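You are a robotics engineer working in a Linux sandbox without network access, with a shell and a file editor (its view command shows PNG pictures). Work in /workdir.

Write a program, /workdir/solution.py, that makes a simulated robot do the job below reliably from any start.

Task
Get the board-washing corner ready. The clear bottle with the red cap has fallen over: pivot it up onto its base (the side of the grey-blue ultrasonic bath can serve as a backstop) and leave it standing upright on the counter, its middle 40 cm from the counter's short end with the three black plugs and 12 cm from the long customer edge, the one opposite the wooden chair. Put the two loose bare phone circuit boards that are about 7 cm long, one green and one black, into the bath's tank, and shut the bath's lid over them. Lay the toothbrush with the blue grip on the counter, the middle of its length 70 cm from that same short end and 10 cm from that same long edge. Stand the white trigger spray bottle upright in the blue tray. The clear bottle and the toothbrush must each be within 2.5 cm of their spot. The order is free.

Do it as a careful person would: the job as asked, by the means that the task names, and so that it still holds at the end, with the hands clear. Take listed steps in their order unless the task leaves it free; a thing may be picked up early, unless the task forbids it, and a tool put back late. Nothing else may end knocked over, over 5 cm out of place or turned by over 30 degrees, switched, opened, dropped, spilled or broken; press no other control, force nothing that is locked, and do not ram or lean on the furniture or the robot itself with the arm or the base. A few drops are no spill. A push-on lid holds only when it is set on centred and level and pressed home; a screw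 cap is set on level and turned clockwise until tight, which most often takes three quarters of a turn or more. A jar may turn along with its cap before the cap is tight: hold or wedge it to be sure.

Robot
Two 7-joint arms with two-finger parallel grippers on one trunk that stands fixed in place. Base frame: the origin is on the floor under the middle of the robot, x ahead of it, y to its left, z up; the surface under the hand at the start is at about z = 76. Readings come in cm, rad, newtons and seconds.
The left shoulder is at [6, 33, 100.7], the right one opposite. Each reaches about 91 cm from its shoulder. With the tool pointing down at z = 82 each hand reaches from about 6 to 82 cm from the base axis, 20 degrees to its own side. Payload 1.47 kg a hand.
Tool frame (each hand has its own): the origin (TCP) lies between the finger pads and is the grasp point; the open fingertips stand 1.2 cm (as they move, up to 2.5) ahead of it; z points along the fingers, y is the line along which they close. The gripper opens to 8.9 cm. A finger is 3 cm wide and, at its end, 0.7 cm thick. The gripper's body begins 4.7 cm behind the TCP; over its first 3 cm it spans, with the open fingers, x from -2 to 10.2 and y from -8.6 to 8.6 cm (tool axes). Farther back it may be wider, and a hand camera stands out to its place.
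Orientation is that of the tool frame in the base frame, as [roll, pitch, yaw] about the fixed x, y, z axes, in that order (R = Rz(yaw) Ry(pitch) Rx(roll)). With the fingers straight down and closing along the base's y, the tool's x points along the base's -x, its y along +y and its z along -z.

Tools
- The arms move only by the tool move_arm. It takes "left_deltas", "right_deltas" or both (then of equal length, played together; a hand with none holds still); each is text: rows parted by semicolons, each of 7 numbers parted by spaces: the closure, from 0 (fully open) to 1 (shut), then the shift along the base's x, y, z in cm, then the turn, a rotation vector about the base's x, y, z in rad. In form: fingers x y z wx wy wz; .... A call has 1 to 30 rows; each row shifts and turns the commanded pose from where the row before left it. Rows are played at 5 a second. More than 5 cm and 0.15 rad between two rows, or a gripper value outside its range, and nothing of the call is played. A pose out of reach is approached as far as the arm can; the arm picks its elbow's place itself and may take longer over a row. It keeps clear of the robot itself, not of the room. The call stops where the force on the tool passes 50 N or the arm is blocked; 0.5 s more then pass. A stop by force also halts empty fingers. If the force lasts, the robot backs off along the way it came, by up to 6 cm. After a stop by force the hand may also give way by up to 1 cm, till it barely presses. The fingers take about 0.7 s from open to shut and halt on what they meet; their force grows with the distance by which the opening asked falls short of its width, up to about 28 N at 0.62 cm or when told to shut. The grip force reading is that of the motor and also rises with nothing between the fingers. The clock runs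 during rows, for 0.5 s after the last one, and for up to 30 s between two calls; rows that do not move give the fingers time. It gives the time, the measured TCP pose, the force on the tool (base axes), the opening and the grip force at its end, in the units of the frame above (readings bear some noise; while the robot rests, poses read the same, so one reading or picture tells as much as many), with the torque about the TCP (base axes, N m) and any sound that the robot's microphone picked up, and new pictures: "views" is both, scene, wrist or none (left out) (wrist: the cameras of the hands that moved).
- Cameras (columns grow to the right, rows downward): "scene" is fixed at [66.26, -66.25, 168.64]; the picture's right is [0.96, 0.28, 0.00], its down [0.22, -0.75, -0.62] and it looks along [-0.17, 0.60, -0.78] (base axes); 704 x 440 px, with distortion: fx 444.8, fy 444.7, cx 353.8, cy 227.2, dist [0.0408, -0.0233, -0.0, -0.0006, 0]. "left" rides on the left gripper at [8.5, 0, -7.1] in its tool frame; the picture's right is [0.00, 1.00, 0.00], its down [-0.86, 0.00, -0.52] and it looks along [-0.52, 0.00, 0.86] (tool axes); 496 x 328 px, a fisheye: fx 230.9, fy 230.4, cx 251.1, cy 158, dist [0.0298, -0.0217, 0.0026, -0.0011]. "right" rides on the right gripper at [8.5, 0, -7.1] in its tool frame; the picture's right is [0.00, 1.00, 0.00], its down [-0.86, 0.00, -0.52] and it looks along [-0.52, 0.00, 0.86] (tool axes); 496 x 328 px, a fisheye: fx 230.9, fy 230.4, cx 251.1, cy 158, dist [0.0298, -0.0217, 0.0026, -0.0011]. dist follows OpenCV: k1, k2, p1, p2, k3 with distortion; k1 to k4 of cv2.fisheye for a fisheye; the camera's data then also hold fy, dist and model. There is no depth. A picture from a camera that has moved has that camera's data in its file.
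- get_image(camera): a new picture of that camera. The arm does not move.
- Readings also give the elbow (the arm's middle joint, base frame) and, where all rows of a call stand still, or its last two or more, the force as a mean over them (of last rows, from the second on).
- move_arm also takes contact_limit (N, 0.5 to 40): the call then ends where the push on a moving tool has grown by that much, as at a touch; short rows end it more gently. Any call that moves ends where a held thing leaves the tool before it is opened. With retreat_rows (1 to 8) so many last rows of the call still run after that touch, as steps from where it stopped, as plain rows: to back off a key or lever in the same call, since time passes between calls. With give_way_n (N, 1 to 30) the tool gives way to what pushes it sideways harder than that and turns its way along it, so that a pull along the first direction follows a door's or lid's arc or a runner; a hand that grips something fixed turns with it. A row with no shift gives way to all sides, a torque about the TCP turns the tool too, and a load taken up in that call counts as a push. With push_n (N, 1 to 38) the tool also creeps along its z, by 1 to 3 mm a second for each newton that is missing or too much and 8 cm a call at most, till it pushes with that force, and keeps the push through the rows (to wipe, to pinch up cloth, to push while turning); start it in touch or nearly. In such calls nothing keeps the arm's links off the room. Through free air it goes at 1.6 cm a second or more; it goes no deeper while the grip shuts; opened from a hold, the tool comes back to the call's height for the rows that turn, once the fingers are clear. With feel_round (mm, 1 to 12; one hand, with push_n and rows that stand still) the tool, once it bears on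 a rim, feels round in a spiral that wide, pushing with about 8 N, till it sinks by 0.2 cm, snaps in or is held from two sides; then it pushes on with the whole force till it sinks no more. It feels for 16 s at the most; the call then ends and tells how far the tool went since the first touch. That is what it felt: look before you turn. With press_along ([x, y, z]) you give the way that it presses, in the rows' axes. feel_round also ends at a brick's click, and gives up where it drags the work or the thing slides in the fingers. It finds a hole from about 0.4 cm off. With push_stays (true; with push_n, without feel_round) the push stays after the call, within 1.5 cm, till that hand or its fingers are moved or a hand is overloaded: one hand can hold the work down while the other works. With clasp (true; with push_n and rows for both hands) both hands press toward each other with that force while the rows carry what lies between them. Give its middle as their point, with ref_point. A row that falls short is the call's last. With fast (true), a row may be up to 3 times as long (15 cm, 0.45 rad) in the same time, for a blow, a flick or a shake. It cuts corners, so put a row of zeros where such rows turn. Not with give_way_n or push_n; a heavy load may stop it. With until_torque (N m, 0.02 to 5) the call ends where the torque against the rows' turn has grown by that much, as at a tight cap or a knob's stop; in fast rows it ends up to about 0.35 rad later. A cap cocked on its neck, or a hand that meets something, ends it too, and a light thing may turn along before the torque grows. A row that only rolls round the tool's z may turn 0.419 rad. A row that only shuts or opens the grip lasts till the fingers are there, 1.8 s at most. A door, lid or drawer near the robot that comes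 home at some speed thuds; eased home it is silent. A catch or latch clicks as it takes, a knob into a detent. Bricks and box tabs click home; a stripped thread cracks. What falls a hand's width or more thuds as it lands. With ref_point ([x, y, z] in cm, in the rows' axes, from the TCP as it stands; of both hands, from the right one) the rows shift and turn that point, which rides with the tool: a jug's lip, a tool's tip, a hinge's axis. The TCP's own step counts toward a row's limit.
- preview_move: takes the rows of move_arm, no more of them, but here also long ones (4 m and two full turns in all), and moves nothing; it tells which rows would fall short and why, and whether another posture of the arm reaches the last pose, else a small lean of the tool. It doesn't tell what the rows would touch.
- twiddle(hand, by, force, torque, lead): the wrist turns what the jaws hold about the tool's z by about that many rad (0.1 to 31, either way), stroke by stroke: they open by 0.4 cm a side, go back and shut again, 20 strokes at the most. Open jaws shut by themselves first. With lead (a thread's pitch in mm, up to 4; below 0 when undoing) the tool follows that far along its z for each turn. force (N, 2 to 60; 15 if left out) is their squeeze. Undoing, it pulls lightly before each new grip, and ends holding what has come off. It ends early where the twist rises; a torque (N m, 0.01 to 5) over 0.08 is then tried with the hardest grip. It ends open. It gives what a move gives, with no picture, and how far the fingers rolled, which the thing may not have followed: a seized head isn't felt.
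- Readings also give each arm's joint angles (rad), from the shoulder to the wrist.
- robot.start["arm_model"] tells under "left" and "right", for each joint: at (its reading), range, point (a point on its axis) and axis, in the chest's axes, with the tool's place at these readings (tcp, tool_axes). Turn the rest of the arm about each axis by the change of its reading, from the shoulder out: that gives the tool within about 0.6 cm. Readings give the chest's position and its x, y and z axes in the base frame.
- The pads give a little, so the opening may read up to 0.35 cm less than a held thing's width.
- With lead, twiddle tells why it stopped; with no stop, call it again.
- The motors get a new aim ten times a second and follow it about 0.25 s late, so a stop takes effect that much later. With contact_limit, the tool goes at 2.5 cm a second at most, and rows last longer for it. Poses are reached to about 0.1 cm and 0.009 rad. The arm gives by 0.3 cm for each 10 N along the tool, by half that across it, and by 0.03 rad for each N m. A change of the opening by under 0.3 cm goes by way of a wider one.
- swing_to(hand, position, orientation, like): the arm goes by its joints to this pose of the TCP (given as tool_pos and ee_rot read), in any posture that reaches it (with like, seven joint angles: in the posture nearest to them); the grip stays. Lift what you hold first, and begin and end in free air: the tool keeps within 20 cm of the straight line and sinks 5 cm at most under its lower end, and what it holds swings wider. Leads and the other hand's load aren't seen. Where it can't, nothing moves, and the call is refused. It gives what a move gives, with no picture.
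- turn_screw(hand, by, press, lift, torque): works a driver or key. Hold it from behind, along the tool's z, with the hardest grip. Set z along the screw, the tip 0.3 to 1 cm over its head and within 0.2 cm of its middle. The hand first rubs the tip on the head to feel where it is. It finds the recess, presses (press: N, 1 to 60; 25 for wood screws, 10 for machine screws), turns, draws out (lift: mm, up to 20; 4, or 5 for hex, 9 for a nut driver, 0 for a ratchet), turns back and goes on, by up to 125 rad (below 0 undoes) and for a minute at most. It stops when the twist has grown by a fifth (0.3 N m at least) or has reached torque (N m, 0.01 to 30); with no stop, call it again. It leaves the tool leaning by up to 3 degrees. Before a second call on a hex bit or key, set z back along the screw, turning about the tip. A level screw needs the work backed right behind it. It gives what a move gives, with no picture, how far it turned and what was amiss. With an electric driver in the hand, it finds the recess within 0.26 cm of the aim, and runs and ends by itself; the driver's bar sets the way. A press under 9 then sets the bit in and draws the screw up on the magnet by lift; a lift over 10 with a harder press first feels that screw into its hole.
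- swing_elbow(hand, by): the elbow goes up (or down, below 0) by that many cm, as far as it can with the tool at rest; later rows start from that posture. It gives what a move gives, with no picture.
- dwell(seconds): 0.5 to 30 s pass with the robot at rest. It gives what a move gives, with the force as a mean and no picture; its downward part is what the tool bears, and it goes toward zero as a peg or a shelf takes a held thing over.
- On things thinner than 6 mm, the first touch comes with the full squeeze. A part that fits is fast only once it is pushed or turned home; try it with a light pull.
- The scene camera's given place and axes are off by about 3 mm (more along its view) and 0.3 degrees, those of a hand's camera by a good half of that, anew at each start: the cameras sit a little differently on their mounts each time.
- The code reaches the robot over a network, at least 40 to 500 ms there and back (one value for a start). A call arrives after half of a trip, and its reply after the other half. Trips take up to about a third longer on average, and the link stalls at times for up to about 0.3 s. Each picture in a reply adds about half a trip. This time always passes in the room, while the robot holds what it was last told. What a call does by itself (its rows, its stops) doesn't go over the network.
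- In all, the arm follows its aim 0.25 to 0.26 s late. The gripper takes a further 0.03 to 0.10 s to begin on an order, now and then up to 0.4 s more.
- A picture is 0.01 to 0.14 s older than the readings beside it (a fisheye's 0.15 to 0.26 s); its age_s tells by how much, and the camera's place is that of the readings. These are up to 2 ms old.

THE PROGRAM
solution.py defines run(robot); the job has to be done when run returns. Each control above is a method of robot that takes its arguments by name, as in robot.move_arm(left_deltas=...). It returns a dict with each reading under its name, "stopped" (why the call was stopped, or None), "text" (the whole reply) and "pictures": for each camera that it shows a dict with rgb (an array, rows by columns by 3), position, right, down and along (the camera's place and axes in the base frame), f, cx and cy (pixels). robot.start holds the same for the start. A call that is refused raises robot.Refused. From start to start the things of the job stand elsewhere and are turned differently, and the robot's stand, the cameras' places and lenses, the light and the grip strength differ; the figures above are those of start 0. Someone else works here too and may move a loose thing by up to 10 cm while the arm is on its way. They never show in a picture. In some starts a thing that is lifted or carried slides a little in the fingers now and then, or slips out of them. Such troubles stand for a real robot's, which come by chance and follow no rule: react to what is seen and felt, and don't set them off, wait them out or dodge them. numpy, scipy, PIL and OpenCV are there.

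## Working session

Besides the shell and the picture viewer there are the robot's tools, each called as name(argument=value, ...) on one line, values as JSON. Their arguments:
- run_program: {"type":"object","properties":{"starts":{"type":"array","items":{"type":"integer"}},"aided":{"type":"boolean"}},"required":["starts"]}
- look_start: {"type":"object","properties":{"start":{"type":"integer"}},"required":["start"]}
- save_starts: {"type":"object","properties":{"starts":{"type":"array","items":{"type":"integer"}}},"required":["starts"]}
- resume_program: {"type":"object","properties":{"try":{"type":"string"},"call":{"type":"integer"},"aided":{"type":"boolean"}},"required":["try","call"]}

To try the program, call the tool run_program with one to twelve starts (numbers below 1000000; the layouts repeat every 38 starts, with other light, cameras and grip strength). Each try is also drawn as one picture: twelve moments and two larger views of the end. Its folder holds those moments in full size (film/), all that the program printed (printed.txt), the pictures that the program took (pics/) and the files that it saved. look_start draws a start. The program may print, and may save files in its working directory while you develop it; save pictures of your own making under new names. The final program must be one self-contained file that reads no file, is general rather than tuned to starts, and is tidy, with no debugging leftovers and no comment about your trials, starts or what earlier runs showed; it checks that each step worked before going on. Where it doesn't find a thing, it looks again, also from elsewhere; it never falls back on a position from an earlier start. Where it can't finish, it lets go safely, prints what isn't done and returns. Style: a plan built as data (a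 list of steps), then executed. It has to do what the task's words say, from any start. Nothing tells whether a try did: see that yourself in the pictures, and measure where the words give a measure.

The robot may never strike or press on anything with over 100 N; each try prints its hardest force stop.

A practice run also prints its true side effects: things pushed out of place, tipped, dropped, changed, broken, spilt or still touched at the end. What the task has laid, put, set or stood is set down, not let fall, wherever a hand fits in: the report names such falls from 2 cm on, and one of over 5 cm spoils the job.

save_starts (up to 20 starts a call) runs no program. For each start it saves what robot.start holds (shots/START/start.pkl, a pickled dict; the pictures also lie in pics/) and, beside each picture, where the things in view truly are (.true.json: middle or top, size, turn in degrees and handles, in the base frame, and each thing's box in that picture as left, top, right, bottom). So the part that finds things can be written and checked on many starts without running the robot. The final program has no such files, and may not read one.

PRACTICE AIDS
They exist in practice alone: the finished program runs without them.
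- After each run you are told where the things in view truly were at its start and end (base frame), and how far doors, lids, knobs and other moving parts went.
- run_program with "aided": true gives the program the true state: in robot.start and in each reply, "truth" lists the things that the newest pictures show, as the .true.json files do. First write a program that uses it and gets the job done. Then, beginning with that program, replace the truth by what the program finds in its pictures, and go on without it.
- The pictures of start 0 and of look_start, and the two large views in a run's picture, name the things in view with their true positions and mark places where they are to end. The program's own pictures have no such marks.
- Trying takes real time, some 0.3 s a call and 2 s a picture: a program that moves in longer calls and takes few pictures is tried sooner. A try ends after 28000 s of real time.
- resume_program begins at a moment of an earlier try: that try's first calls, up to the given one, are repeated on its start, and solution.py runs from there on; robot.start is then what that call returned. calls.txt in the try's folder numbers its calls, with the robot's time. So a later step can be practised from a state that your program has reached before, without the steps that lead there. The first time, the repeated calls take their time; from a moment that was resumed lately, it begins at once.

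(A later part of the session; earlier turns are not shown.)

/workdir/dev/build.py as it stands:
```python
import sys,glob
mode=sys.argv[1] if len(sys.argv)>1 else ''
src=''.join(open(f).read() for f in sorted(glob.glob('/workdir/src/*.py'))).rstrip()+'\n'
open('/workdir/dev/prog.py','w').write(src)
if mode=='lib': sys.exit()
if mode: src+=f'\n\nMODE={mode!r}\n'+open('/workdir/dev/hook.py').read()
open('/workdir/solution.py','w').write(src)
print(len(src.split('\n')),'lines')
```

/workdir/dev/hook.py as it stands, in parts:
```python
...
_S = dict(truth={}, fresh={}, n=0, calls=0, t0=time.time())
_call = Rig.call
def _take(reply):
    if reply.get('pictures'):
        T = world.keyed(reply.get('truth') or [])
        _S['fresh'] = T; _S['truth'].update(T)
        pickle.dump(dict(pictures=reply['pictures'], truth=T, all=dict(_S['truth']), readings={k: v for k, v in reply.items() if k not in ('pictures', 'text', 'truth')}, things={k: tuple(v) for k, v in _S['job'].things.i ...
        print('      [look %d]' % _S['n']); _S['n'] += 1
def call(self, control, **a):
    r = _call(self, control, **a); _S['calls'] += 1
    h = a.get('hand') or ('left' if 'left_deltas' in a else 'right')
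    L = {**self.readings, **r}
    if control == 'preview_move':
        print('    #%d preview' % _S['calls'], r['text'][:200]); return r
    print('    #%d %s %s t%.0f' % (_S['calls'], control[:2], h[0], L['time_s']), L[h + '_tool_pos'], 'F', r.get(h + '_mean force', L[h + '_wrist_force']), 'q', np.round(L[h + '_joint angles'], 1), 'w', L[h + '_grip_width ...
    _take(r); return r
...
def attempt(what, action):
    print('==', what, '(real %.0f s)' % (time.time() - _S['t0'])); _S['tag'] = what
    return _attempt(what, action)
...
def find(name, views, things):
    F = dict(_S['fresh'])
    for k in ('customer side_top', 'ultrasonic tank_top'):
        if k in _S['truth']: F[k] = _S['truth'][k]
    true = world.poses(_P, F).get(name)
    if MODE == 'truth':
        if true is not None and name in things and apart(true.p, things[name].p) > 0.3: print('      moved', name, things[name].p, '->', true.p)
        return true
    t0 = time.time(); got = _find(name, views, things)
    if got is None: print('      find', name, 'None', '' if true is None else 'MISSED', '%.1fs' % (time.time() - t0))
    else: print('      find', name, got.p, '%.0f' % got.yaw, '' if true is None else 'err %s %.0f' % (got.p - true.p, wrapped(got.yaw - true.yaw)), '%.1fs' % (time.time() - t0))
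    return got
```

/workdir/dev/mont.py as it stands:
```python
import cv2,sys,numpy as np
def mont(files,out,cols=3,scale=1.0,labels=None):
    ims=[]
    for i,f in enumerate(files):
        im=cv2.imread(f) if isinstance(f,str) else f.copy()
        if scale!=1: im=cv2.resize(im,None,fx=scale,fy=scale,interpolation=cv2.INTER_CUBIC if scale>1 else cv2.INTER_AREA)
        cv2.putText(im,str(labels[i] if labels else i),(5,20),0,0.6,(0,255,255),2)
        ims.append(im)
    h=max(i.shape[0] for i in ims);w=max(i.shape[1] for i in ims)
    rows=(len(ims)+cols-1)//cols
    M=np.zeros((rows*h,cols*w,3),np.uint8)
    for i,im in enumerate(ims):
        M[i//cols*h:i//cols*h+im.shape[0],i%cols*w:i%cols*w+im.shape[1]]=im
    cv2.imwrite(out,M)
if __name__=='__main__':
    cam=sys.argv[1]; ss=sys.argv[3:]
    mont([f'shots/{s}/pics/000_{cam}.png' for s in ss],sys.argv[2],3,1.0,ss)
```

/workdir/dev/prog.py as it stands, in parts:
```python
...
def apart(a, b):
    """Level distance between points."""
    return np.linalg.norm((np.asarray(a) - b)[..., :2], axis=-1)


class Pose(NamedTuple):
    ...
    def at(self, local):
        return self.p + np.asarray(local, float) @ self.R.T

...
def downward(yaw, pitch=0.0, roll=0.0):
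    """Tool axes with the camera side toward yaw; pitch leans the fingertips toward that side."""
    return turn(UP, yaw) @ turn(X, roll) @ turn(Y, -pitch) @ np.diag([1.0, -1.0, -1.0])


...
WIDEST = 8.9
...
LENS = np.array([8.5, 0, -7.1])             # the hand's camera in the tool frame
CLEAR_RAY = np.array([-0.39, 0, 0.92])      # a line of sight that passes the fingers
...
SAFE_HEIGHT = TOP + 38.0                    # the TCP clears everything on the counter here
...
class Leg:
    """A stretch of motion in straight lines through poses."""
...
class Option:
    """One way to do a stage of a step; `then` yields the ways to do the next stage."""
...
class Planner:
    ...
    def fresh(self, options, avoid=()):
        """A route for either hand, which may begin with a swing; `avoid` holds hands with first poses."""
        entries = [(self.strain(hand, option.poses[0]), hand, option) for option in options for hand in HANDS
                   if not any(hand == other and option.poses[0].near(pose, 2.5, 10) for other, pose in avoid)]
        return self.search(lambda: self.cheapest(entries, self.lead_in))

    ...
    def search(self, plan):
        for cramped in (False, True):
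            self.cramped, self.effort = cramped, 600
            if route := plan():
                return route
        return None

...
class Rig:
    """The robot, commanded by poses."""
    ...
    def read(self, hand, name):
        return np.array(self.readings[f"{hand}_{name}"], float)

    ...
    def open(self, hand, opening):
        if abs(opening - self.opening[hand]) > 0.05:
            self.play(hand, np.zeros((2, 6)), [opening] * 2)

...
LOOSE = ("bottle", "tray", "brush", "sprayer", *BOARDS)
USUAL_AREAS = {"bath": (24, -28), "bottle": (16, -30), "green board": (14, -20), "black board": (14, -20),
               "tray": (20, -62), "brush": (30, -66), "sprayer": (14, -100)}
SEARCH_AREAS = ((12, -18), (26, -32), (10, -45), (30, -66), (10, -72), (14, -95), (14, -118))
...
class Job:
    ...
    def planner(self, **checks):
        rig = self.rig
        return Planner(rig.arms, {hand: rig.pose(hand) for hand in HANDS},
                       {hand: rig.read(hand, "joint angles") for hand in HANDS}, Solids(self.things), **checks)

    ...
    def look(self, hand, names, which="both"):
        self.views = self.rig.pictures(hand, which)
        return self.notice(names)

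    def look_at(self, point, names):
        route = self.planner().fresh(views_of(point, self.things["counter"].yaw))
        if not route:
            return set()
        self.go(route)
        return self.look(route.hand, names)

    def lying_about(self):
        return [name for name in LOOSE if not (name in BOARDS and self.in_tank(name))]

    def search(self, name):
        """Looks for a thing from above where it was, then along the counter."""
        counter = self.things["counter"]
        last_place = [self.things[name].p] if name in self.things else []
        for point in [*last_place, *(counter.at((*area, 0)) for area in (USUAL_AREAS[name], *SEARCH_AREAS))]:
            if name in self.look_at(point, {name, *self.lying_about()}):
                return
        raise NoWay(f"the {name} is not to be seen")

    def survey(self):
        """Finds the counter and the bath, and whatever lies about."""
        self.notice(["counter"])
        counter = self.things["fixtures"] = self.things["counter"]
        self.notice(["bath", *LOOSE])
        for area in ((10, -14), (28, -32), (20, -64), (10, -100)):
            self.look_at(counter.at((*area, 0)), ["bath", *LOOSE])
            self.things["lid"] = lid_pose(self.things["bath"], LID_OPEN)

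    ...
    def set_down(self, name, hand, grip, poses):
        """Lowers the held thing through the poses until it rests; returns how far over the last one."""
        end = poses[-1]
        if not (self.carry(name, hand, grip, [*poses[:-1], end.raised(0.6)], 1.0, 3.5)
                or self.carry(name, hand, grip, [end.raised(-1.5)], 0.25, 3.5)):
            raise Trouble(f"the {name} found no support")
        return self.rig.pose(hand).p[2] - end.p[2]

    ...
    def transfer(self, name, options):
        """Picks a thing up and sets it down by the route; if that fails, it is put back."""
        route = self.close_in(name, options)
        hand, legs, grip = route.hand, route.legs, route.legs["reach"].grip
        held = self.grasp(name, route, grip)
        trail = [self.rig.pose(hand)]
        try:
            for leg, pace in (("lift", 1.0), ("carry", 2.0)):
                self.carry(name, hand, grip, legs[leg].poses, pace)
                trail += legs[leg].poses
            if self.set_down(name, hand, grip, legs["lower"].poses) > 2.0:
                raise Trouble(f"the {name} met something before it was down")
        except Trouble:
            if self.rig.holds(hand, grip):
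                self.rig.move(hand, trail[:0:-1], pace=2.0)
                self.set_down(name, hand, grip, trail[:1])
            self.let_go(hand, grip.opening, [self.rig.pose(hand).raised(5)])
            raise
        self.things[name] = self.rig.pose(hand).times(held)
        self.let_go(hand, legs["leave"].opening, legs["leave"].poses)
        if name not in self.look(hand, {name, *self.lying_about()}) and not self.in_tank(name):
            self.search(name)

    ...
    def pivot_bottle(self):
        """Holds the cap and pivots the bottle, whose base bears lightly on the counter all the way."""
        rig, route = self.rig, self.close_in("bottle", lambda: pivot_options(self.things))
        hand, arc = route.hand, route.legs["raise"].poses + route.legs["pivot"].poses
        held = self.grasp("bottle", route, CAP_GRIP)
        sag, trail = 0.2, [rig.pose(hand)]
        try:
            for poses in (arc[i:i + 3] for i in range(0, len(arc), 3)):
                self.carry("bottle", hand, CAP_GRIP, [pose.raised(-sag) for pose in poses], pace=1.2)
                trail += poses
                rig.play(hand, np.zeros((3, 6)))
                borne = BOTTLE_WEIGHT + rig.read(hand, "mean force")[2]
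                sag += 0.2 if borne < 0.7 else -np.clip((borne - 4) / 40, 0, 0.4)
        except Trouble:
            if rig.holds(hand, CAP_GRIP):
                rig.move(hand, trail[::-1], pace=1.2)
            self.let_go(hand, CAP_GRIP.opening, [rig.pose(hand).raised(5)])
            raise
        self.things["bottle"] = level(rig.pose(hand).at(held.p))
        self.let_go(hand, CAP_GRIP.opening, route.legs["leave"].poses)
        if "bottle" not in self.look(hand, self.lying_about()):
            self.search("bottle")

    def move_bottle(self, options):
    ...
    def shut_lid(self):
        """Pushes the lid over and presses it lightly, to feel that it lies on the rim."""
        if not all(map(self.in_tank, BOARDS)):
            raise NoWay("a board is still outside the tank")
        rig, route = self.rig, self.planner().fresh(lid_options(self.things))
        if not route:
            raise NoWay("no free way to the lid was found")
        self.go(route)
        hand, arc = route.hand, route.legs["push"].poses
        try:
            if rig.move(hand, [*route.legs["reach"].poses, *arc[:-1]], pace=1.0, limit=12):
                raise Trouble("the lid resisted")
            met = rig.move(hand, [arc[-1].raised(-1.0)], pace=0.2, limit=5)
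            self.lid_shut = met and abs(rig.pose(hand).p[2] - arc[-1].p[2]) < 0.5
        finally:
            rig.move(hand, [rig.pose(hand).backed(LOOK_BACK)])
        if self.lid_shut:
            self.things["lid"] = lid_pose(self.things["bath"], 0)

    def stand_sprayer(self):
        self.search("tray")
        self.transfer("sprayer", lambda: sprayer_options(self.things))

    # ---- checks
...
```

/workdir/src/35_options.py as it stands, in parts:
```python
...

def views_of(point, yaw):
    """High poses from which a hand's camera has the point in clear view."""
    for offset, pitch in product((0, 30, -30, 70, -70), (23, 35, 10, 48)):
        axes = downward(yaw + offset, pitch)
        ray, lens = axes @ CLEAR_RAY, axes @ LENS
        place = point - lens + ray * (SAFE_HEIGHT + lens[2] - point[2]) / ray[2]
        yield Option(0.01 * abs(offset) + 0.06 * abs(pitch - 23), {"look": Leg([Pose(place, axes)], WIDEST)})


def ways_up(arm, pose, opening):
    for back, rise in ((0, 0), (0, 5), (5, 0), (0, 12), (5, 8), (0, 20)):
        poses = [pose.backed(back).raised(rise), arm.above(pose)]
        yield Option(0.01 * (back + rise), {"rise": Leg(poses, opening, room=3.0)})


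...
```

```bash
cd /workdir && cat > dev/dumps.py <<'EOF'
import pickle,glob,sys,os,cv2,numpy as np
sys.path.insert(0,'/workdir/dev')
from mont import mont
def load(f): return pickle.load(open(f,'rb'))
if __name__=='__main__':
    run=sys.argv[1]; cam=sys.argv[2]; out=sys.argv[3]
    fs=sorted(glob.glob(f'/workdir/runs/{run}/look*.pkl'))
    if len(sys.argv)>4: fs=[fs[int(i)] for i in sys.argv[4].split(',')]
    ims=[];L=[]
    for f in fs:
        d=load(f)
        for k,p in d['pictures'].items():
            if (k=='scene')==(cam=='scene'): ims.append(p['rgb'][...,::-1].copy()); L.append(f[-6:-4]+' '+k[0]+' '+str(d['tag'])[:22])
    mont(ims,out,3 if cam=='scene' else 4,float(sys.argv[5]) if len(sys.argv)>5 else 1.0,L)
EOF
ls runs/010_start10; python3 dev/dumps.py 010_start10 hand v/h10.png; grep -v '^    #' runs/010_start10/printed.txt | head -70
```

```text
calls.txt
film
film.png
look00.pkl
look01.pkl
look02.pkl
look03.pkl
look04.pkl
look05.pkl
look06.pkl
look07.pkl
look08.pkl
look09.pkl
look10.pkl
look11.pkl
look12.pkl
look13.pkl
look14.pkl
look15.pkl
look16.pkl
look17.pkl
look18.pkl
look19.pkl
look20.pkl
look21.pkl
look22.pkl
look23.pkl
look24.pkl
look25.pkl
pics
printed.txt
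solution.py
      [look 0]
== look over the counter (real 0 s)
      [look 1]
      [look 2]
      [look 3]
      [look 4]
== put the green board into the tank if it lies free (real 43 s)
put the green board into the tank if it lies free: no free way to handle the green board was found
== put the black board into the tank if it lies free (real 43 s)
      [look 5]
      [look 6]
== pivot the bottle up onto its base (real 115 s)
      [look 7]
      [look 8]
      moved bottle [60.61 32.53 76.  ] -> [60.6 33.1 76. ]
== stand the bottle clear of the boards (real 214 s)
      [look 9]
      [look 10]
== put the green board into the tank (real 256 s)
      [look 11]
      [look 12]
      [look 13]
put the green board into the tank: the left arm stopped in row 12 (left hand): the held thing left the tool; the commanded pose is now the measured one
== put the green board into the tank (real 349 s)
      [look 14]
      moved green board [63.  40.8 76. ] -> [68.1 34.2 76. ]
      [look 15]
      [look 16]
      [look 17]
      [look 18]
== stand the bottle on its spot (real 486 s)
      [look 19]
      [look 20]
== shut the lid (real 523 s)
== lay the toothbrush on its spot (real 546 s)
      [look 21]
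      [look 22]
== stand the spray bottle in the tray (real 599 s)
      [look 23]
      [look 24]
      [look 25]
== draw the left arm back (real 667 s)
== draw the right arm back (real 667 s)
All steps are done.
```

View /workdir/v/h10.png

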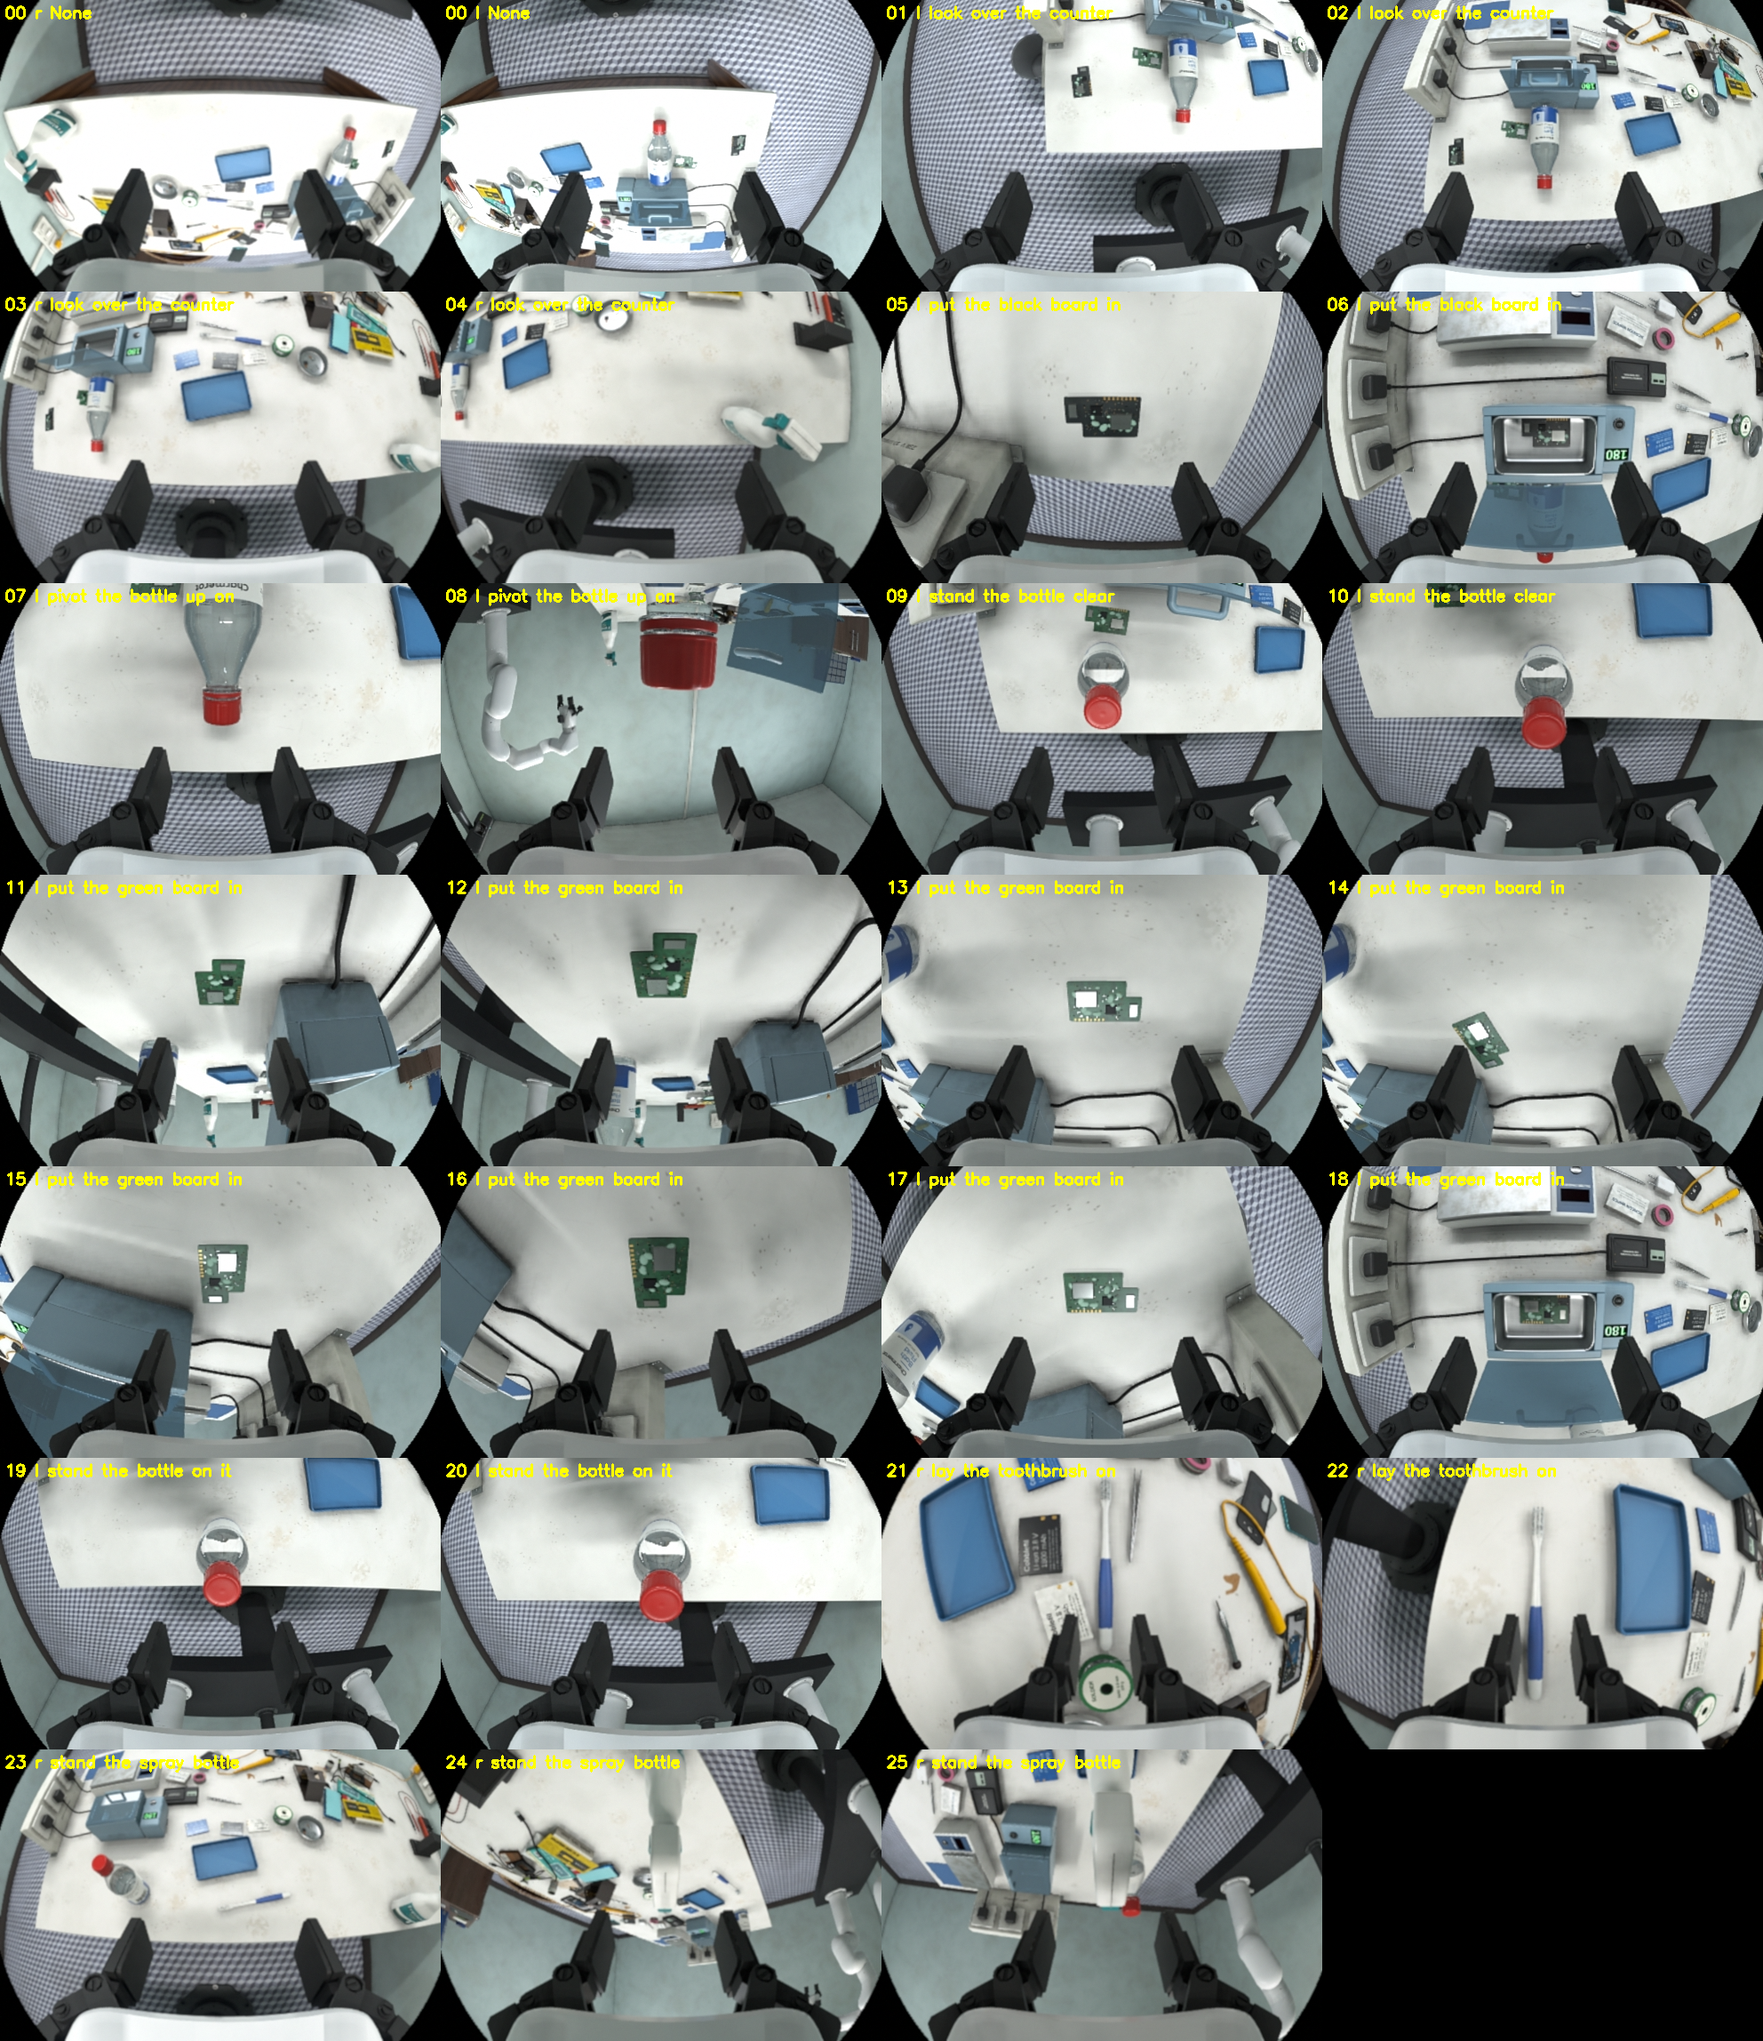

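```bash
cd /workdir && sed -n '/== pivot/,/== stand the bottle on its spot/p' runs/010_start10/printed.txt | cut -c1-210 | head -150
```

```text
== pivot the bottle up onto its base (real 115 s)
    #26 mo l t71 [57.8, 27.63, 113.84] F [0.6, 0.0, 0.3] q [ 0.1 -0.1  0.1  1.8 -0.   1.2  0.1] w 8.52 lim   
    #27 sw l t73 [51.48, 24.93, 114.01] F [0.7, 0.5, 1.0] q [-0.8 -0.4  0.8  1.8  0.3  1.3 -0. ] w 8.52 lim   
    #28 mo l t74 [51.48, 24.93, 114.02] F [0.14, -0.25, 0.09] q [-0.8 -0.4  0.8  1.8  0.3  1.3 -0. ] w 6.38 lim   
    #29 mo l t77 [51.46, 24.94, 88.34] F [0.2, 0.5, 1.4] q [-1.  -0.1  1.2  2.4  0.1  0.5  0.1] w 6.38 lim   
    #30 mo l t78 [51.48, 24.93, 88.24] F [0.34, -0.17, -0.07] q [-1.  -0.1  1.2  2.4  0.1  0.5  0.1] w 6.38 lim   
      [look 7]
    #31 preview every row is in reach
    #32 mo l t80 [51.54, 24.84, 88.39] F [-0.8, -0.1, -0.4] q [-1.  -0.1  1.2  2.4  0.1  0.5  0.1] w 6.38 lim   
    #33 mo l t84 [53.44, 24.92, 79.73] F [0.0, -0.8, -0.5] q [-0.7  0.4  0.8  2.4 -0.8  0.4  0.7] w 6.38 lim 3  
    #34 mo l t87 [53.5, 24.91, 79.73] F [-0.01, -0.11, 0.35] q [-0.7  0.4  0.8  2.4 -0.8  0.4  0.7] w 3.39 lim   
    #35 mo l t89 [51.24, 25.64, 83.52] F [1.0, 0.8, 0.5] q [-0.9  0.3  1.1  2.2 -0.4  0.8  0.5] w 3.39 lim   
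    #36 mo l t90 [51.22, 25.65, 83.51] F [1.06, -0.04, 0.73] q [-0.9  0.3  1.1  2.2 -0.4  0.8  0.5] w 3.39 lim   
    #37 mo l t92 [51.24, 25.01, 87.38] F [-0.2, 0.1, 0.9] q [-0.8  0.4  1.   2.  -0.3  1.2  0.5] w 3.39 lim   
    #38 mo l t93 [51.24, 25.01, 87.38] F [-0.2, -0.47, 0.75] q [-0.8  0.4  1.   2.  -0.3  1.2  0.5] w 3.39 lim   
    #39 mo l t95 [52.95, 23.99, 90.57] F [-0.7, -0.6, 1.7] q [-0.6  0.6  0.9  1.6 -0.2  1.5  0.7] w 3.39 lim   
    #40 mo l t96 [52.94, 24.0, 90.57] F [-0.33, -0.31, 1.43] q [-0.6  0.6  0.9  1.6 -0.2  1.5  0.7] w 3.39 lim   
    #41 mo l t98 [55.62, 23.79, 92.99] F [-0.4, 0.7, 0.9] q [-0.5  0.8  0.9  1.3 -0.1  1.8  0.9] w 3.39 lim   
    #42 mo l t100 [55.61, 23.8, 92.99] F [0.23, -0.43, 1.88] q [-0.5  0.8  0.9  1.3 -0.1  1.8  0.9] w 3.39 lim   
    #43 mo l t102 [58.33, 25.89, 94.53] F [1.5, -0.2, 2.5] q [-0.6  0.9  0.8  1.2  0.2  1.8  1. ] w 3.39 lim   
    #44 mo l t103 [58.32, 25.9, 94.53] F [0.98, -0.75, 2.59] q [-0.6  0.9  0.8  1.2  0.2  1.8  1. ] w 3.39 lim   
    #45 mo l t105 [60.89, 29.34, 95.35] F [0.5, 0.0, 1.5] q [-0.8  0.9  0.8  1.3  0.4  1.6  1.1] w 3.39 lim   
    #46 mo l t106 [60.9, 29.32, 95.35] F [-0.04, 0.0, 1.44] q [-0.8  0.9  0.8  1.3  0.4  1.6  1.1] w 3.39 lim   
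    #47 mo l t109 [60.22, 33.64, 95.22] F [1.2, 0.2, 8.7] q [-1.2  0.8  0.9  1.8  0.8  1.3  1. ] w 3.39 lim   
    #48 mo l t110 [60.21, 33.63, 95.22] F [1.65, 0.19, 8.66] q [-1.2  0.8  0.9  1.8  0.8  1.3  1. ] w 3.39 lim   
    #49 mo l t112 [60.21, 33.64, 95.23] F [0.03, -0.03, 0.2] q [-1.2  0.8  0.9  1.8  0.8  1.3  1. ] w 6.34 lim   
    #50 mo l t114 [59.86, 33.93, 101.65] F [-0.2, 1.1, 0.0] q [-1.2  0.7  1.   1.8  0.8  1.3  1.1] w 6.4 lim   
    #51 mo l t114 [59.85, 33.89, 101.65] F [-0.08, 0.06, 0.1] q [-1.2  0.7  1.   1.8  0.8  1.3  1.1] w 6.4 lim   
      [look 8]
      moved bottle [60.61 32.53 76.  ] -> [60.6 33.1 76. ]
== stand the bottle clear of the boards (real 214 s)
    #52 mo l t119 [60.61, 32.95, 104.61] F [-0.6, 0.7, -0.2] q [-0.8  0.4  1.1  1.5 -0.4  1.4  0.2] w 6.4 lim   
    #53 mo l t120 [60.61, 32.98, 104.59] F [-0.09, -0.18, -0.19] q [-0.8  0.4  1.1  1.5 -0.4  1.4  0.2] w 6.4 lim   
      [look 9]
    #54 preview every row is in reach
    #55 mo l t122 [60.56, 33.11, 104.63] F [-0.4, -0.4, -0.6] q [-0.9  0.4  1.1  1.5 -0.3  1.4  0.2] w 6.36 lim   
    #56 mo l t126 [60.67, 33.18, 95.65] F [0.2, 0.0, 0.4] q [-0.9  0.5  1.   1.7 -0.4  1.2  0.3] w 6.38 lim 3  
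    #57 mo l t128 [60.67, 33.16, 95.66] F [0.1, 0.01, 0.1] q [-0.9  0.5  1.   1.7 -0.4  1.2  0.3] w 3.35 lim   
    #58 mo l t130 [60.63, 33.2, 96.51] F [0.5, 0.7, -2.3] q [-0.9  0.4  1.   1.7 -0.4  1.2  0.3] w 3.35 lim   
    #59 mo l t132 [54.79, 16.93, 96.54] F [-0.6, -0.4, -2.2] q [-0.7  0.3  1.1  1.9 -0.3  1.2  0.6] w 3.35 lim   
    #60 mo l t133 [55.05, 17.12, 96.31] F [0.5, 0.1, -2.0] q [-0.7  0.3  1.1  1.9 -0.3  1.2  0.5] w 3.35 lim 3.5  
    #61 mo l t135 [55.04, 16.9, 95.68] F [0.1, -0.4, -1.5] q [-0.7  0.3  1.1  1.9 -0.3  1.2  0.6] w 3.35 lim 3.5 TOUCH 
    #62 mo l t136 [55.07, 17.0, 95.68] F [-0.27, -0.26, -0.29] q [-0.7  0.3  1.1  1.9 -0.3  1.2  0.6] w 6.35 lim   
    #63 mo l t138 [54.94, 16.82, 101.61] F [0.4, -0.5, 0.1] q [-0.7  0.3  1.1  1.7 -0.3  1.3  0.5] w 6.35 lim   
    #64 mo l t139 [54.93, 16.82, 101.57] F [0.03, -0.11, -0.09] q [-0.7  0.3  1.1  1.7 -0.3  1.3  0.5] w 6.35 lim   
      [look 10]
== put the green board into the tank (real 256 s)
    #65 mo l t141 [54.91, 17.03, 113.89] F [0.7, -0.6, 0.2] q [-0.6  0.3  1.1  1.3 -0.3  1.7  0.5] w 6.35 lim   
    #66 sw l t143 [57.89, 36.75, 114.06] F [0.1, 0.1, -0.3] q [-0.2  0.3  0.   1.2  0.3  1.8  1.3] w 6.35 lim   
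    #67 mo l t144 [57.89, 36.75, 114.05] F [0.08, 0.12, 0.15] q [-0.2  0.3  0.   1.2  0.3  1.8  1.3] w 5.97 lim   
    #68 mo l t147 [68.44, 37.49, 86.12] F [-0.1, -0.2, -0.7] q [-0.3  0.8  0.   1.2  0.5  1.3  1.1] w 5.97 lim   
    #69 mo l t148 [68.45, 37.49, 86.16] F [-0.19, -0.03, 0.09] q [-0.3  0.8  0.   1.2  0.5  1.3  1.1] w 5.97 lim   
      [look 11]
    #70 preview every row is in reach
    #71 mo l t150 [68.07, 37.51, 86.29] F [-0.3, 0.6, -0.2] q [-0.3  0.8  0.   1.3  0.5  1.3  1. ] w 5.97 lim   
    #72 mo l t154 [67.4, 32.93, 79.44] F [0.4, -0.1, 0.0] q [-0.2  0.8  0.1  1.4  0.5  1.1  1. ] w 5.97 lim 3  
    #73 mo l t156 [67.62, 33.18, 78.58] F [0.6, -0.1, 1.4] q [-0.2  0.8  0.1  1.4  0.5  1.1  1. ] w 5.97 lim 3 TOUCH 
    #74 mo l t158 [67.52, 33.28, 78.82] F [-0.65, -0.04, 3.11] q [-0.2  0.8  0.1  1.4  0.5  1.1  1. ] w 4.4 lim   
    #75 mo l t160 [67.69, 33.08, 79.53] F [-0.2, -0.7, -0.6] q [-0.2  0.8  0.1  1.4  0.5  1.2  1. ] w 4.4 lim   
    #76 mo l t161 [63.18, 41.43, 79.76] F [0.0, 0.0, -0.7] q [-0.3  0.7  0.   1.6  0.6  1.1  0.9] w 4.4 lim   
    #77 mo l t162 [63.04, 41.5, 79.03] F [0.1, 0.0, -0.4] q [-0.3  0.7  0.   1.6  0.6  1.1  0.9] w 4.4 lim 3.5  
    #78 mo l t164 [62.98, 41.45, 78.83] F [0.2, 0.3, 0.0] q [-0.3  0.7  0.   1.6  0.6  1.1  0.9] w 4.4 lim 3.5 TOUCH 
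    #79 mo l t165 [62.91, 41.48, 78.83] F [0.12, -0.03, 0.3] q [-0.3  0.7  0.   1.6  0.6  1.1  0.9] w 5.99 lim   
    #80 mo l t167 [62.99, 41.47, 84.34] F [0.7, -0.1, 1.4] q [-0.3  0.6 -0.   1.6  0.5  1.2  1. ] w 5.99 lim   
    #81 mo l t168 [63.0, 41.47, 84.32] F [0.08, 0.33, -0.12] q [-0.3  0.6 -0.   1.6  0.5  1.2  1. ] w 5.99 lim   
      [look 12]
    #82 mo l t171 [57.57, 40.4, 114.09] F [0.5, -0.2, -0.7] q [-0.3  0.3 -0.   1.2  0.3  1.7  1.3] w 5.99 lim   
    #83 sw l t174 [57.48, 40.12, 113.97] F [0.5, -0.8, -0.1] q [ 0.8  0.5 -1.4  1.3  0.5  1.7  2.7] w 5.99 lim   
    #84 mo l t175 [57.49, 40.16, 114.0] F [-0.12, 0.01, -0.11] q [ 0.8  0.5 -1.4  1.3  0.5  1.7  2.7] w 8.59 lim   
    #85 mo l t178 [62.3, 40.61, 86.49] F [-0.6, -0.1, 0.2] q [ 0.7  0.8 -1.1  1.7  0.7  1.1  2.5] w 8.59 lim   
    #86 mo l t179 [62.3, 40.61, 86.48] F [0.2, 0.1, 0.27] q [ 0.7  0.8 -1.1  1.7  0.7  1.1  2.5] w 8.59 lim   
      [look 13]
    #87 preview every row is in reach
    #88 mo l t180 [62.51, 40.85, 86.25] F [-0.1, -0.1, 0.1] q [ 0.7  0.8 -1.1  1.7  0.7  1.1  2.5] w 8.59 lim   
    #89 mo l t184 [62.43, 40.92, 78.46] F [0.8, 0.6, 0.2] q [ 0.7  0.9 -1.   1.8  0.9  1.   2.5] w 8.59 lim 3  
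    #90 mo l t186 [62.42, 40.84, 77.34] F [-0.7, -1.0, 0.4] q [ 0.7  0.9 -1.   1.8  0.9  1.   2.5] w 8.59 lim 3 TOUCH 
    #91 mo l t189 [62.4, 40.76, 77.86] F [0.65, 0.01, 3.53] q [ 0.7  0.9 -1.   1.8  0.9  1.   2.5] w 7.2 lim   
    #92 mo l t194 [62.25, 40.83, 100.18] F [-0.1, 0.0, -0.5] q [ 0.7  0.6 -1.2  1.5  0.6  1.4  2.6] w 7.2 lim   
    #93 mo l t197 [69.12, 34.66, 100.6] F [-0.4, 0.7, 0.2] q [ 0.7  0.7 -1.   1.3  0.4  1.3  1.7] w 5.87 lim  stopped in row 12 (left hand): the held thing left the tool; the commanded pose is now the measured 
    #94 mo l t198 [69.14, 34.62, 100.61] F [-0.14, 0.1, -0.17] q [ 0.7  0.7 -1.   1.3  0.4  1.3  1.7] w 8.57 lim   
    #95 mo l t200 [69.14, 34.73, 105.73] F [-0.5, -0.5, -0.1] q [ 0.6  0.7 -1.   1.2  0.4  1.4  1.7] w 8.57 lim   
put the green board into the tank: the left arm stopped in row 12 (left hand): the held thing left the tool; the commanded pose is now the measured one
== put the green board into the tank (real 349 s)
    #96 mo l t203 [62.43, 40.86, 86.09] F [-1.0, -0.5, 0.0] q [ 0.7  0.8 -1.1  1.7  0.7  1.1  2.6] w 8.57 lim   
    #97 mo l t204 [62.45, 40.83, 86.12] F [0.09, -0.03, -0.09] q [ 0.7  0.8 -1.1  1.7  0.7  1.1  2.5] w 8.57 lim   
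      [look 14]
      moved green board [63.  40.8 76. ] -> [68.1 34.2 76. ]
    #98 mo l t207 [57.33, 40.09, 114.1] F [-0.5, -0.2, -0.2] q [ 0.8  0.4 -1.3  1.3  0.4  1.7  2.7] w 8.57 lim   
    #99 sw l t214 [58.0, 33.22, 113.98] F [0.0, -0.5, 0.3] q [ 0.4 -0.  -0.4  1.7 -0.1  1.3 -2.7] w 8.57 lim   
    #100 mo l t215 [58.0, 33.23, 113.98] F [0.17, -0.26, 0.24] q [ 0.4 -0.  -0.4  1.7 -0.1  1.3 -2.7] w 5.99 lim   
    #101 mo l t218 [66.14, 33.21, 87.08] F [0.8, -0.6, -0.2] q [ 0.3  0.4 -0.3  1.9  0.   0.6 -2.7] w 5.97 lim   
    #102 mo l t219 [66.13, 33.2, 87.11] F [-0.05, 0.24, -0.24] q [ 0.3  0.4 -0.3  1.9  0.   0.6 -2.7] w 5.98 lim   
      [look 15]
    #103 preview every row is in reach
    #104 mo l t220 [65.73, 33.26, 87.01] F [-0.4, 0.7, -0.4] q [ 0.4  0.4 -0.4  1.9  0.   0.6 -2.8] w 5.98 lim   
    #105 mo l t224 [67.76, 34.27, 79.39] F [-0.5, 0.2, 0.3] q [ 0.3  0.6 -0.3  1.9  0.1  0.5 -2.8] w 5.95 lim 3  
    #106 mo l t227 [67.89, 34.2, 78.44] F [0.3, -0.2, 0.5] q [ 0.2  0.6 -0.3  1.9  0.1  0.4 -2.8] w 5.95 lim 3 TOUCH 
    #107 mo l t229 [67.93, 34.25, 78.69] F [-1.14, 0.87, 4.28] q [ 0.2  0.6 -0.3  1.9  0.1  0.5 -2.8] w 4.41 lim   
    #108 mo l t230 [67.86, 34.06, 79.37] F [-0.5, 0.9, 0.0] q [ 0.3  0.6 -0.3  1.9  0.1  0.5 -2.8] w 4.41 lim   
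    #109 mo l t232 [63.07, 41.07, 79.61] F [-0.4, 0.5, 0.6] q [ 0.4  0.6 -0.6  2.   0.1  0.5 -2.2] w 4.41 lim   
    #110 mo l t233 [62.97, 40.79, 78.88] F [-0.1, -1.0, -0.6] q [ 0.4  0.6 -0.5  2.   0.1  0.5 -2.2] w 4.41 lim 3.5  
    #111 mo l t234 [63.0, 40.78, 78.68] F [0.2, 1.3, -0.1] q [ 0.4  0.6 -0.5  2.   0.1  0.5 -2.2] w 4.41 lim 3.5 TOUCH 
    #112 mo l t236 [63.01, 40.78, 78.68] F [-0.02, -0.18, -0.07] q [ 0.4  0.6 -0.5  2.   0.1  0.5 -2.2] w 6.03 lim   
    #113 mo l t237 [62.81, 40.87, 84.59] F [0.8, 0.9, 0.4] q [ 0.5  0.5 -0.6  1.9  0.1  0.7 -2.2] w 6.03 lim   
    #114 mo l t238 [62.81, 40.89, 84.57] F [-0.02, -0.13, 0.59] q [ 0.5  0.5 -0.6  1.9  0.1  0.7 -2.2] w 6.03 lim   
      [look 16]
    #115 mo l t242 [57.24, 40.2, 113.89] F [0.3, 0.8, 0.5] q [ 0.5  0.  -0.6  1.6 -0.2  1.4 -2.1] w 6.03 lim   
    #116 sw l t248 [57.45, 40.45, 114.0] F [0.8, -0.4, 0.4] q [ 0.   0.2 -0.2  1.3  0.   1.6  2.4] w 6.03 lim   
    #117 mo l t249 [57.45, 40.45, 114.0] F [-0.03, -0.09, 0.13] q [ 0.   0.2 -0.2  1.3  0.   1.6  2.4] w 8.61 lim   
    #118 mo l t252 [62.55, 41.35, 86.49] F [0.0, 0.2, -1.1] q [ 0.   0.4 -0.2  1.8  0.1  0.9  2.4] w 8.61 lim   
    #119 mo l t253 [62.55, 41.33, 86.53] F [0.34, 0.22, 0.03] q [ 0.   0.4 -0.2  1.8  0.1  0.9  2.4] w 8.61 lim   
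      [look 17]
    #120 preview every row is in reach
    #121 mo l t254 [62.64, 41.22, 86.32] F [0.0, -0.1, -0.7] q [-0.   0.5 -0.2  1.7  0.1  1.   2.4] w 8.61 lim   
    #122 mo l t258 [62.52, 41.11, 78.43] F [0.4, 0.0, -0.8] q [-0.   0.6 -0.2  1.8  0.1  0.8  2.4] w 8.61 lim 3  
    #123 mo l t260 [62.61, 41.13, 77.35] F [0.1, 0.3, 1.0] q [-0.   0.6 -0.2  1.8  0.1  0.7  2.4] w 8.59 lim 3 TOUCH 
    #124 mo l t263 [62.54, 41.18, 77.85] F [1.16, -0.3, 2.61] q [-0.   0.6 -0.2  1.8  0.1  0.8  2.4] w 7.18 lim   
    #125 mo l t268 [62.66, 41.15, 100.14] F [0.1, 0.7, -0.2] q [ 0.   0.3 -0.2  1.5  0.1  1.3  2.4] w 7.18 lim   
    #126 mo l t273 [79.96, 25.01, 101.62] F [0.0, -0.3, 0.3] q [-0.   0.7  0.2  1.  -0.2  1.1  0.2] w 7.18 lim   
    #127 mo l t281 [79.9, 25.1, 83.81] F [-0.6, -0.8, 0.1] q [ 0.   1.1  0.2  0.7 -0.2  1.2  0.2] w 7.18 lim 3.5 TOUCH 
    #128 mo l t283 [79.9, 25.1, 83.8] F [-0.08, 0.07, 0.01] q [ 0.   1.1  0.2  0.7 -0.2  1.2  0.2] w 8.54 lim   
    #129 mo l t286 [80.06, 25.09, 101.68] F [0.0, 0.4, -0.3] q [ 0.   0.8  0.2  0.9 -0.2  1.1  0.2] w 8.54 lim   
    #130 mo l t287 [80.06, 25.1, 101.7] F [-0.04, 0.16, -0.32] q [ 0.   0.8  0.2  0.9 -0.2  1.1  0.2] w 8.54 lim   
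      [look 18]
== stand the bottle on its spot (real 486 s)
```

```bash
cd /workdir && python3 - <<'EOF'
import re
p='src/35_options.py'; s=open(p).read()
old=s[s.index('def views_of'):s.index('def ways_up')]
new='''def views_of(point, yaws, pitches):
    """High poses from which a hand's camera has the point in clear view; the first ones are preferred."""
    for (i, yaw), (j, pitch) in product(enumerate(yaws), enumerate(pitches)):
        axes = downward(yaw, pitch)
        ray, lens = axes @ CLEAR_RAY, axes @ LENS
        place = point - lens + ray * (SAFE_HEIGHT + lens[2] - point[2]) / ray[2]
        yield Option(0.2 * i + 0.7 * j, {"look": Leg([Pose(place, axes)], WIDEST)})


def top_views(point, counter):
    return views_of(point, counter.yaw + np.array([0, 30, -30, 70, -70]), (23, 35, 10, 48))


def side_views(sprayer):
    return views_of(sprayer.at((0, 0, 20)), sprayer.yaw + np.array([90, -90, 55, -55, 125, -125]), (55, -9))


'''
s=s.replace(old,new); open(p,'w').write(s)
p='src/70_job.py'; s=open(p).read()
s=s.replace('''    def look_at(self, point, names):
        route = self.planner().fresh(views_of(point, self.things["counter"].yaw))
''','''    def look_from(self, views, names):
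        route = self.planner().fresh(views)
''')
s=s.replace('''        last_place = [self.things[name].p] if name in self.things else []
        for point in [*last_place, *(counter.at((*area, 0)) for area in (USUAL_AREAS[name], *SEARCH_AREAS))]:
            if name in self.look_at(point, {name, *self.lying_about()}):
''','''        views = [top_views(counter.at((*area, 0)), counter) for area in (USUAL_AREAS[name], *SEARCH_AREAS)]
        if name in self.things:
            last = self.things[name]
            views.insert(0, side_views(last) if name == "sprayer" else top_views(last.p, counter))
        for options in views:
            if name in self.look_from(options, {name, *self.lying_about()}):
''')
s=s.replace('''(10, -14), (28, -32), (20, -64), (10, -100)):
            self.look_at(counter.at((*area, 0)), ["bath", *LOOSE])''','''(10, -14), (33, -32), (20, -64), (10, -100)):
            self.look_from(top_views(counter.at((*area, 0)), counter), ["bath", *LOOSE])''')
s=s.replace('''            if self.set_down(name, hand, grip, legs["lower"].poses) > 2.0:''','''            self.look(hand, set(self.lying_about()) - {name})
            if self.set_down(name, hand, grip, legs["lower"].poses) > 2.0:''')
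s=s.replace('''        self.search("tray")
''','''        self.search("tray")
        self.search("sprayer")
''')
s=s.replace('''        if self.lid_shut:
            self.things["lid"]''','''        self.look(hand, self.lying_about())
        if self.lid_shut:
            self.things["lid"]''')
open(p,'w').write(s)
p='dev/hook.py'; s=open(p).read()
s=s.replace("_call = Rig.call\n","""_call = Rig.call
import builtins
_LOG = open('log.txt', 'w', buffering=1)
def log(*a): builtins.print(*a, file=_LOG)
def print(*a): log(*a); builtins.print(*a)
""")
s=s.replace("print('      [look","log('      [look").replace("print('    #%d","log('    #%d").replace("print('==', what","log('==', what").replace("print('      find'","log('      find'")
s=s.replace("> 0.3: print('      moved'","> 0.3: (print if apart(true.p, things[name].p) > 1.5 else log)('      moved', 'look', _S['n'] - 1")
open(p,'w').write(s)
EOF
grep -n "views_of\|look_at" -r src dev/*.py | grep -v prog.py; python3 dev/build.py truth; cat dev/feas.py | head -60
```

```text
src/35_options.py:31:def views_of(point, yaws, pitches):
src/35_options.py:41:    return views_of(point, counter.yaw + np.array([0, 30, -30, 70, -70]), (23, 35, 10, 48))
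src/35_options.py:45:    return views_of(sprayer.at((0, 0, 20)), sprayer.yaw + np.array([90, -90, 55, -55, 125, -125]), (55, -9))
1235 lines
import sys,time,pickle; sys.path.insert(0,'/workdir/dev')
import numpy as np, prog as P, world
from scipy.spatial.transform import Rotation
def setup(s):
    st=pickle.load(open(f'/workdir/shots/{s}/start.pkl','rb'))
    chest=P.Pose(np.array(st['chest position']),np.array(st['chest axes']).T)
    arms={h:P.Arm(st['arm_model'][h],chest) for h in P.HANDS}
    poses={h:P.Pose(np.array(st[h+'_tool_pos']),Rotation.from_euler('xyz',st[h+'_ee_rot']).as_matrix()) for h in P.HANDS}
    joints={h:np.array(st[h+'_joint angles']) for h in P.HANDS}
    W=world.poses(P,world.start_truth(s)); W['robot']=P.Pose(np.zeros(3),np.eye(3)); W['fixtures']=W['counter']; W['lid']=P.lid_pose(W['bath'],100)
    return arms,poses,joints,W
def tag(r,t0):
    if r is None: return '--(%.0f)'%(time.time()-t0)
    g=r.legs.get('reach',r.legs['look']).poses[-1]
    return '%s%02d c%.1f(%.0f)'%(r.hand[0].upper(),np.degrees(np.arccos(-g.R[2,2].clip(-1,1))),r.comfort.max(),time.time()-t0)
def seq(arms,poses,joints,W):
    out=[]
    def plan(label,opts):
        t0=time.time(); pl=P.Planner(arms,poses,joints,P.Solids(W)); r=pl.fresh(opts); out.append(label+':'+tag(r,t0)+('!' if r and pl.cramped else '')); return r
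    def moved(n,r,leg='lower'):
        W[n]=r.legs[leg].poses[-1].times(r.legs['reach'].poses[-1].inverse().times(W[n]))
    if 'brush' in W:
        r=plan('br',P.brush_options(W))
        if r: moved('brush',r)
    left=[b for b in P.BOARDS if b in W]
    for b in list(left):
        r=plan(b[0],P.tank_options(W,b))
        if r: moved(b,r); left.remove(b)
    r=plan('pv',P.pivot_options(W))
    if r:
        moved('bottle',r,'pivot'); W['bottle']=P.level(W['bottle'].p)
        if left:
            r=plan('as',P.aside_options(W,left))
            if r: moved('bottle',r)
    for b in left*2:
        if W[b].p[2]>78: continue
        r=plan(b[0],P.tank_options(W,b))
        if not r:
            r=plan('sh',P.shift_options(W,b))
            if r: moved(b,r); r=plan(b[0],P.tank_options(W,b))
        if r: moved(b,r)
    if any(W[b].p[2]<78 for b in left): out.append('BOARDFAIL')
    r=plan('sp',P.spot_options(W))
    if r: moved('bottle',r)
    r=plan('lid',P.lid_options(W)); W['lid']=P.lid_pose(W['bath'],0)
    if 'sprayer' in W and 'tray' in W: r=plan('spr',P.sprayer_options(W))
    return ' '.join(out)
def one(s):
    a=setup(s); W=a[3]
    return f"{s} {W['counter'].p[:2]} "+seq(*a)
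if __name__=='__main__':
    from multiprocessing import Pool
    for l in Pool(2).imap(one,[int(x) for x in sys.argv[1:]] or range(38)):
        if len(sys.argv)>1 or 'FAIL' in l or '!' in l or any(k+':--' in l for k in ('br','pv','as','sh','sp','lid','spr')): print(l,flush=True)
```

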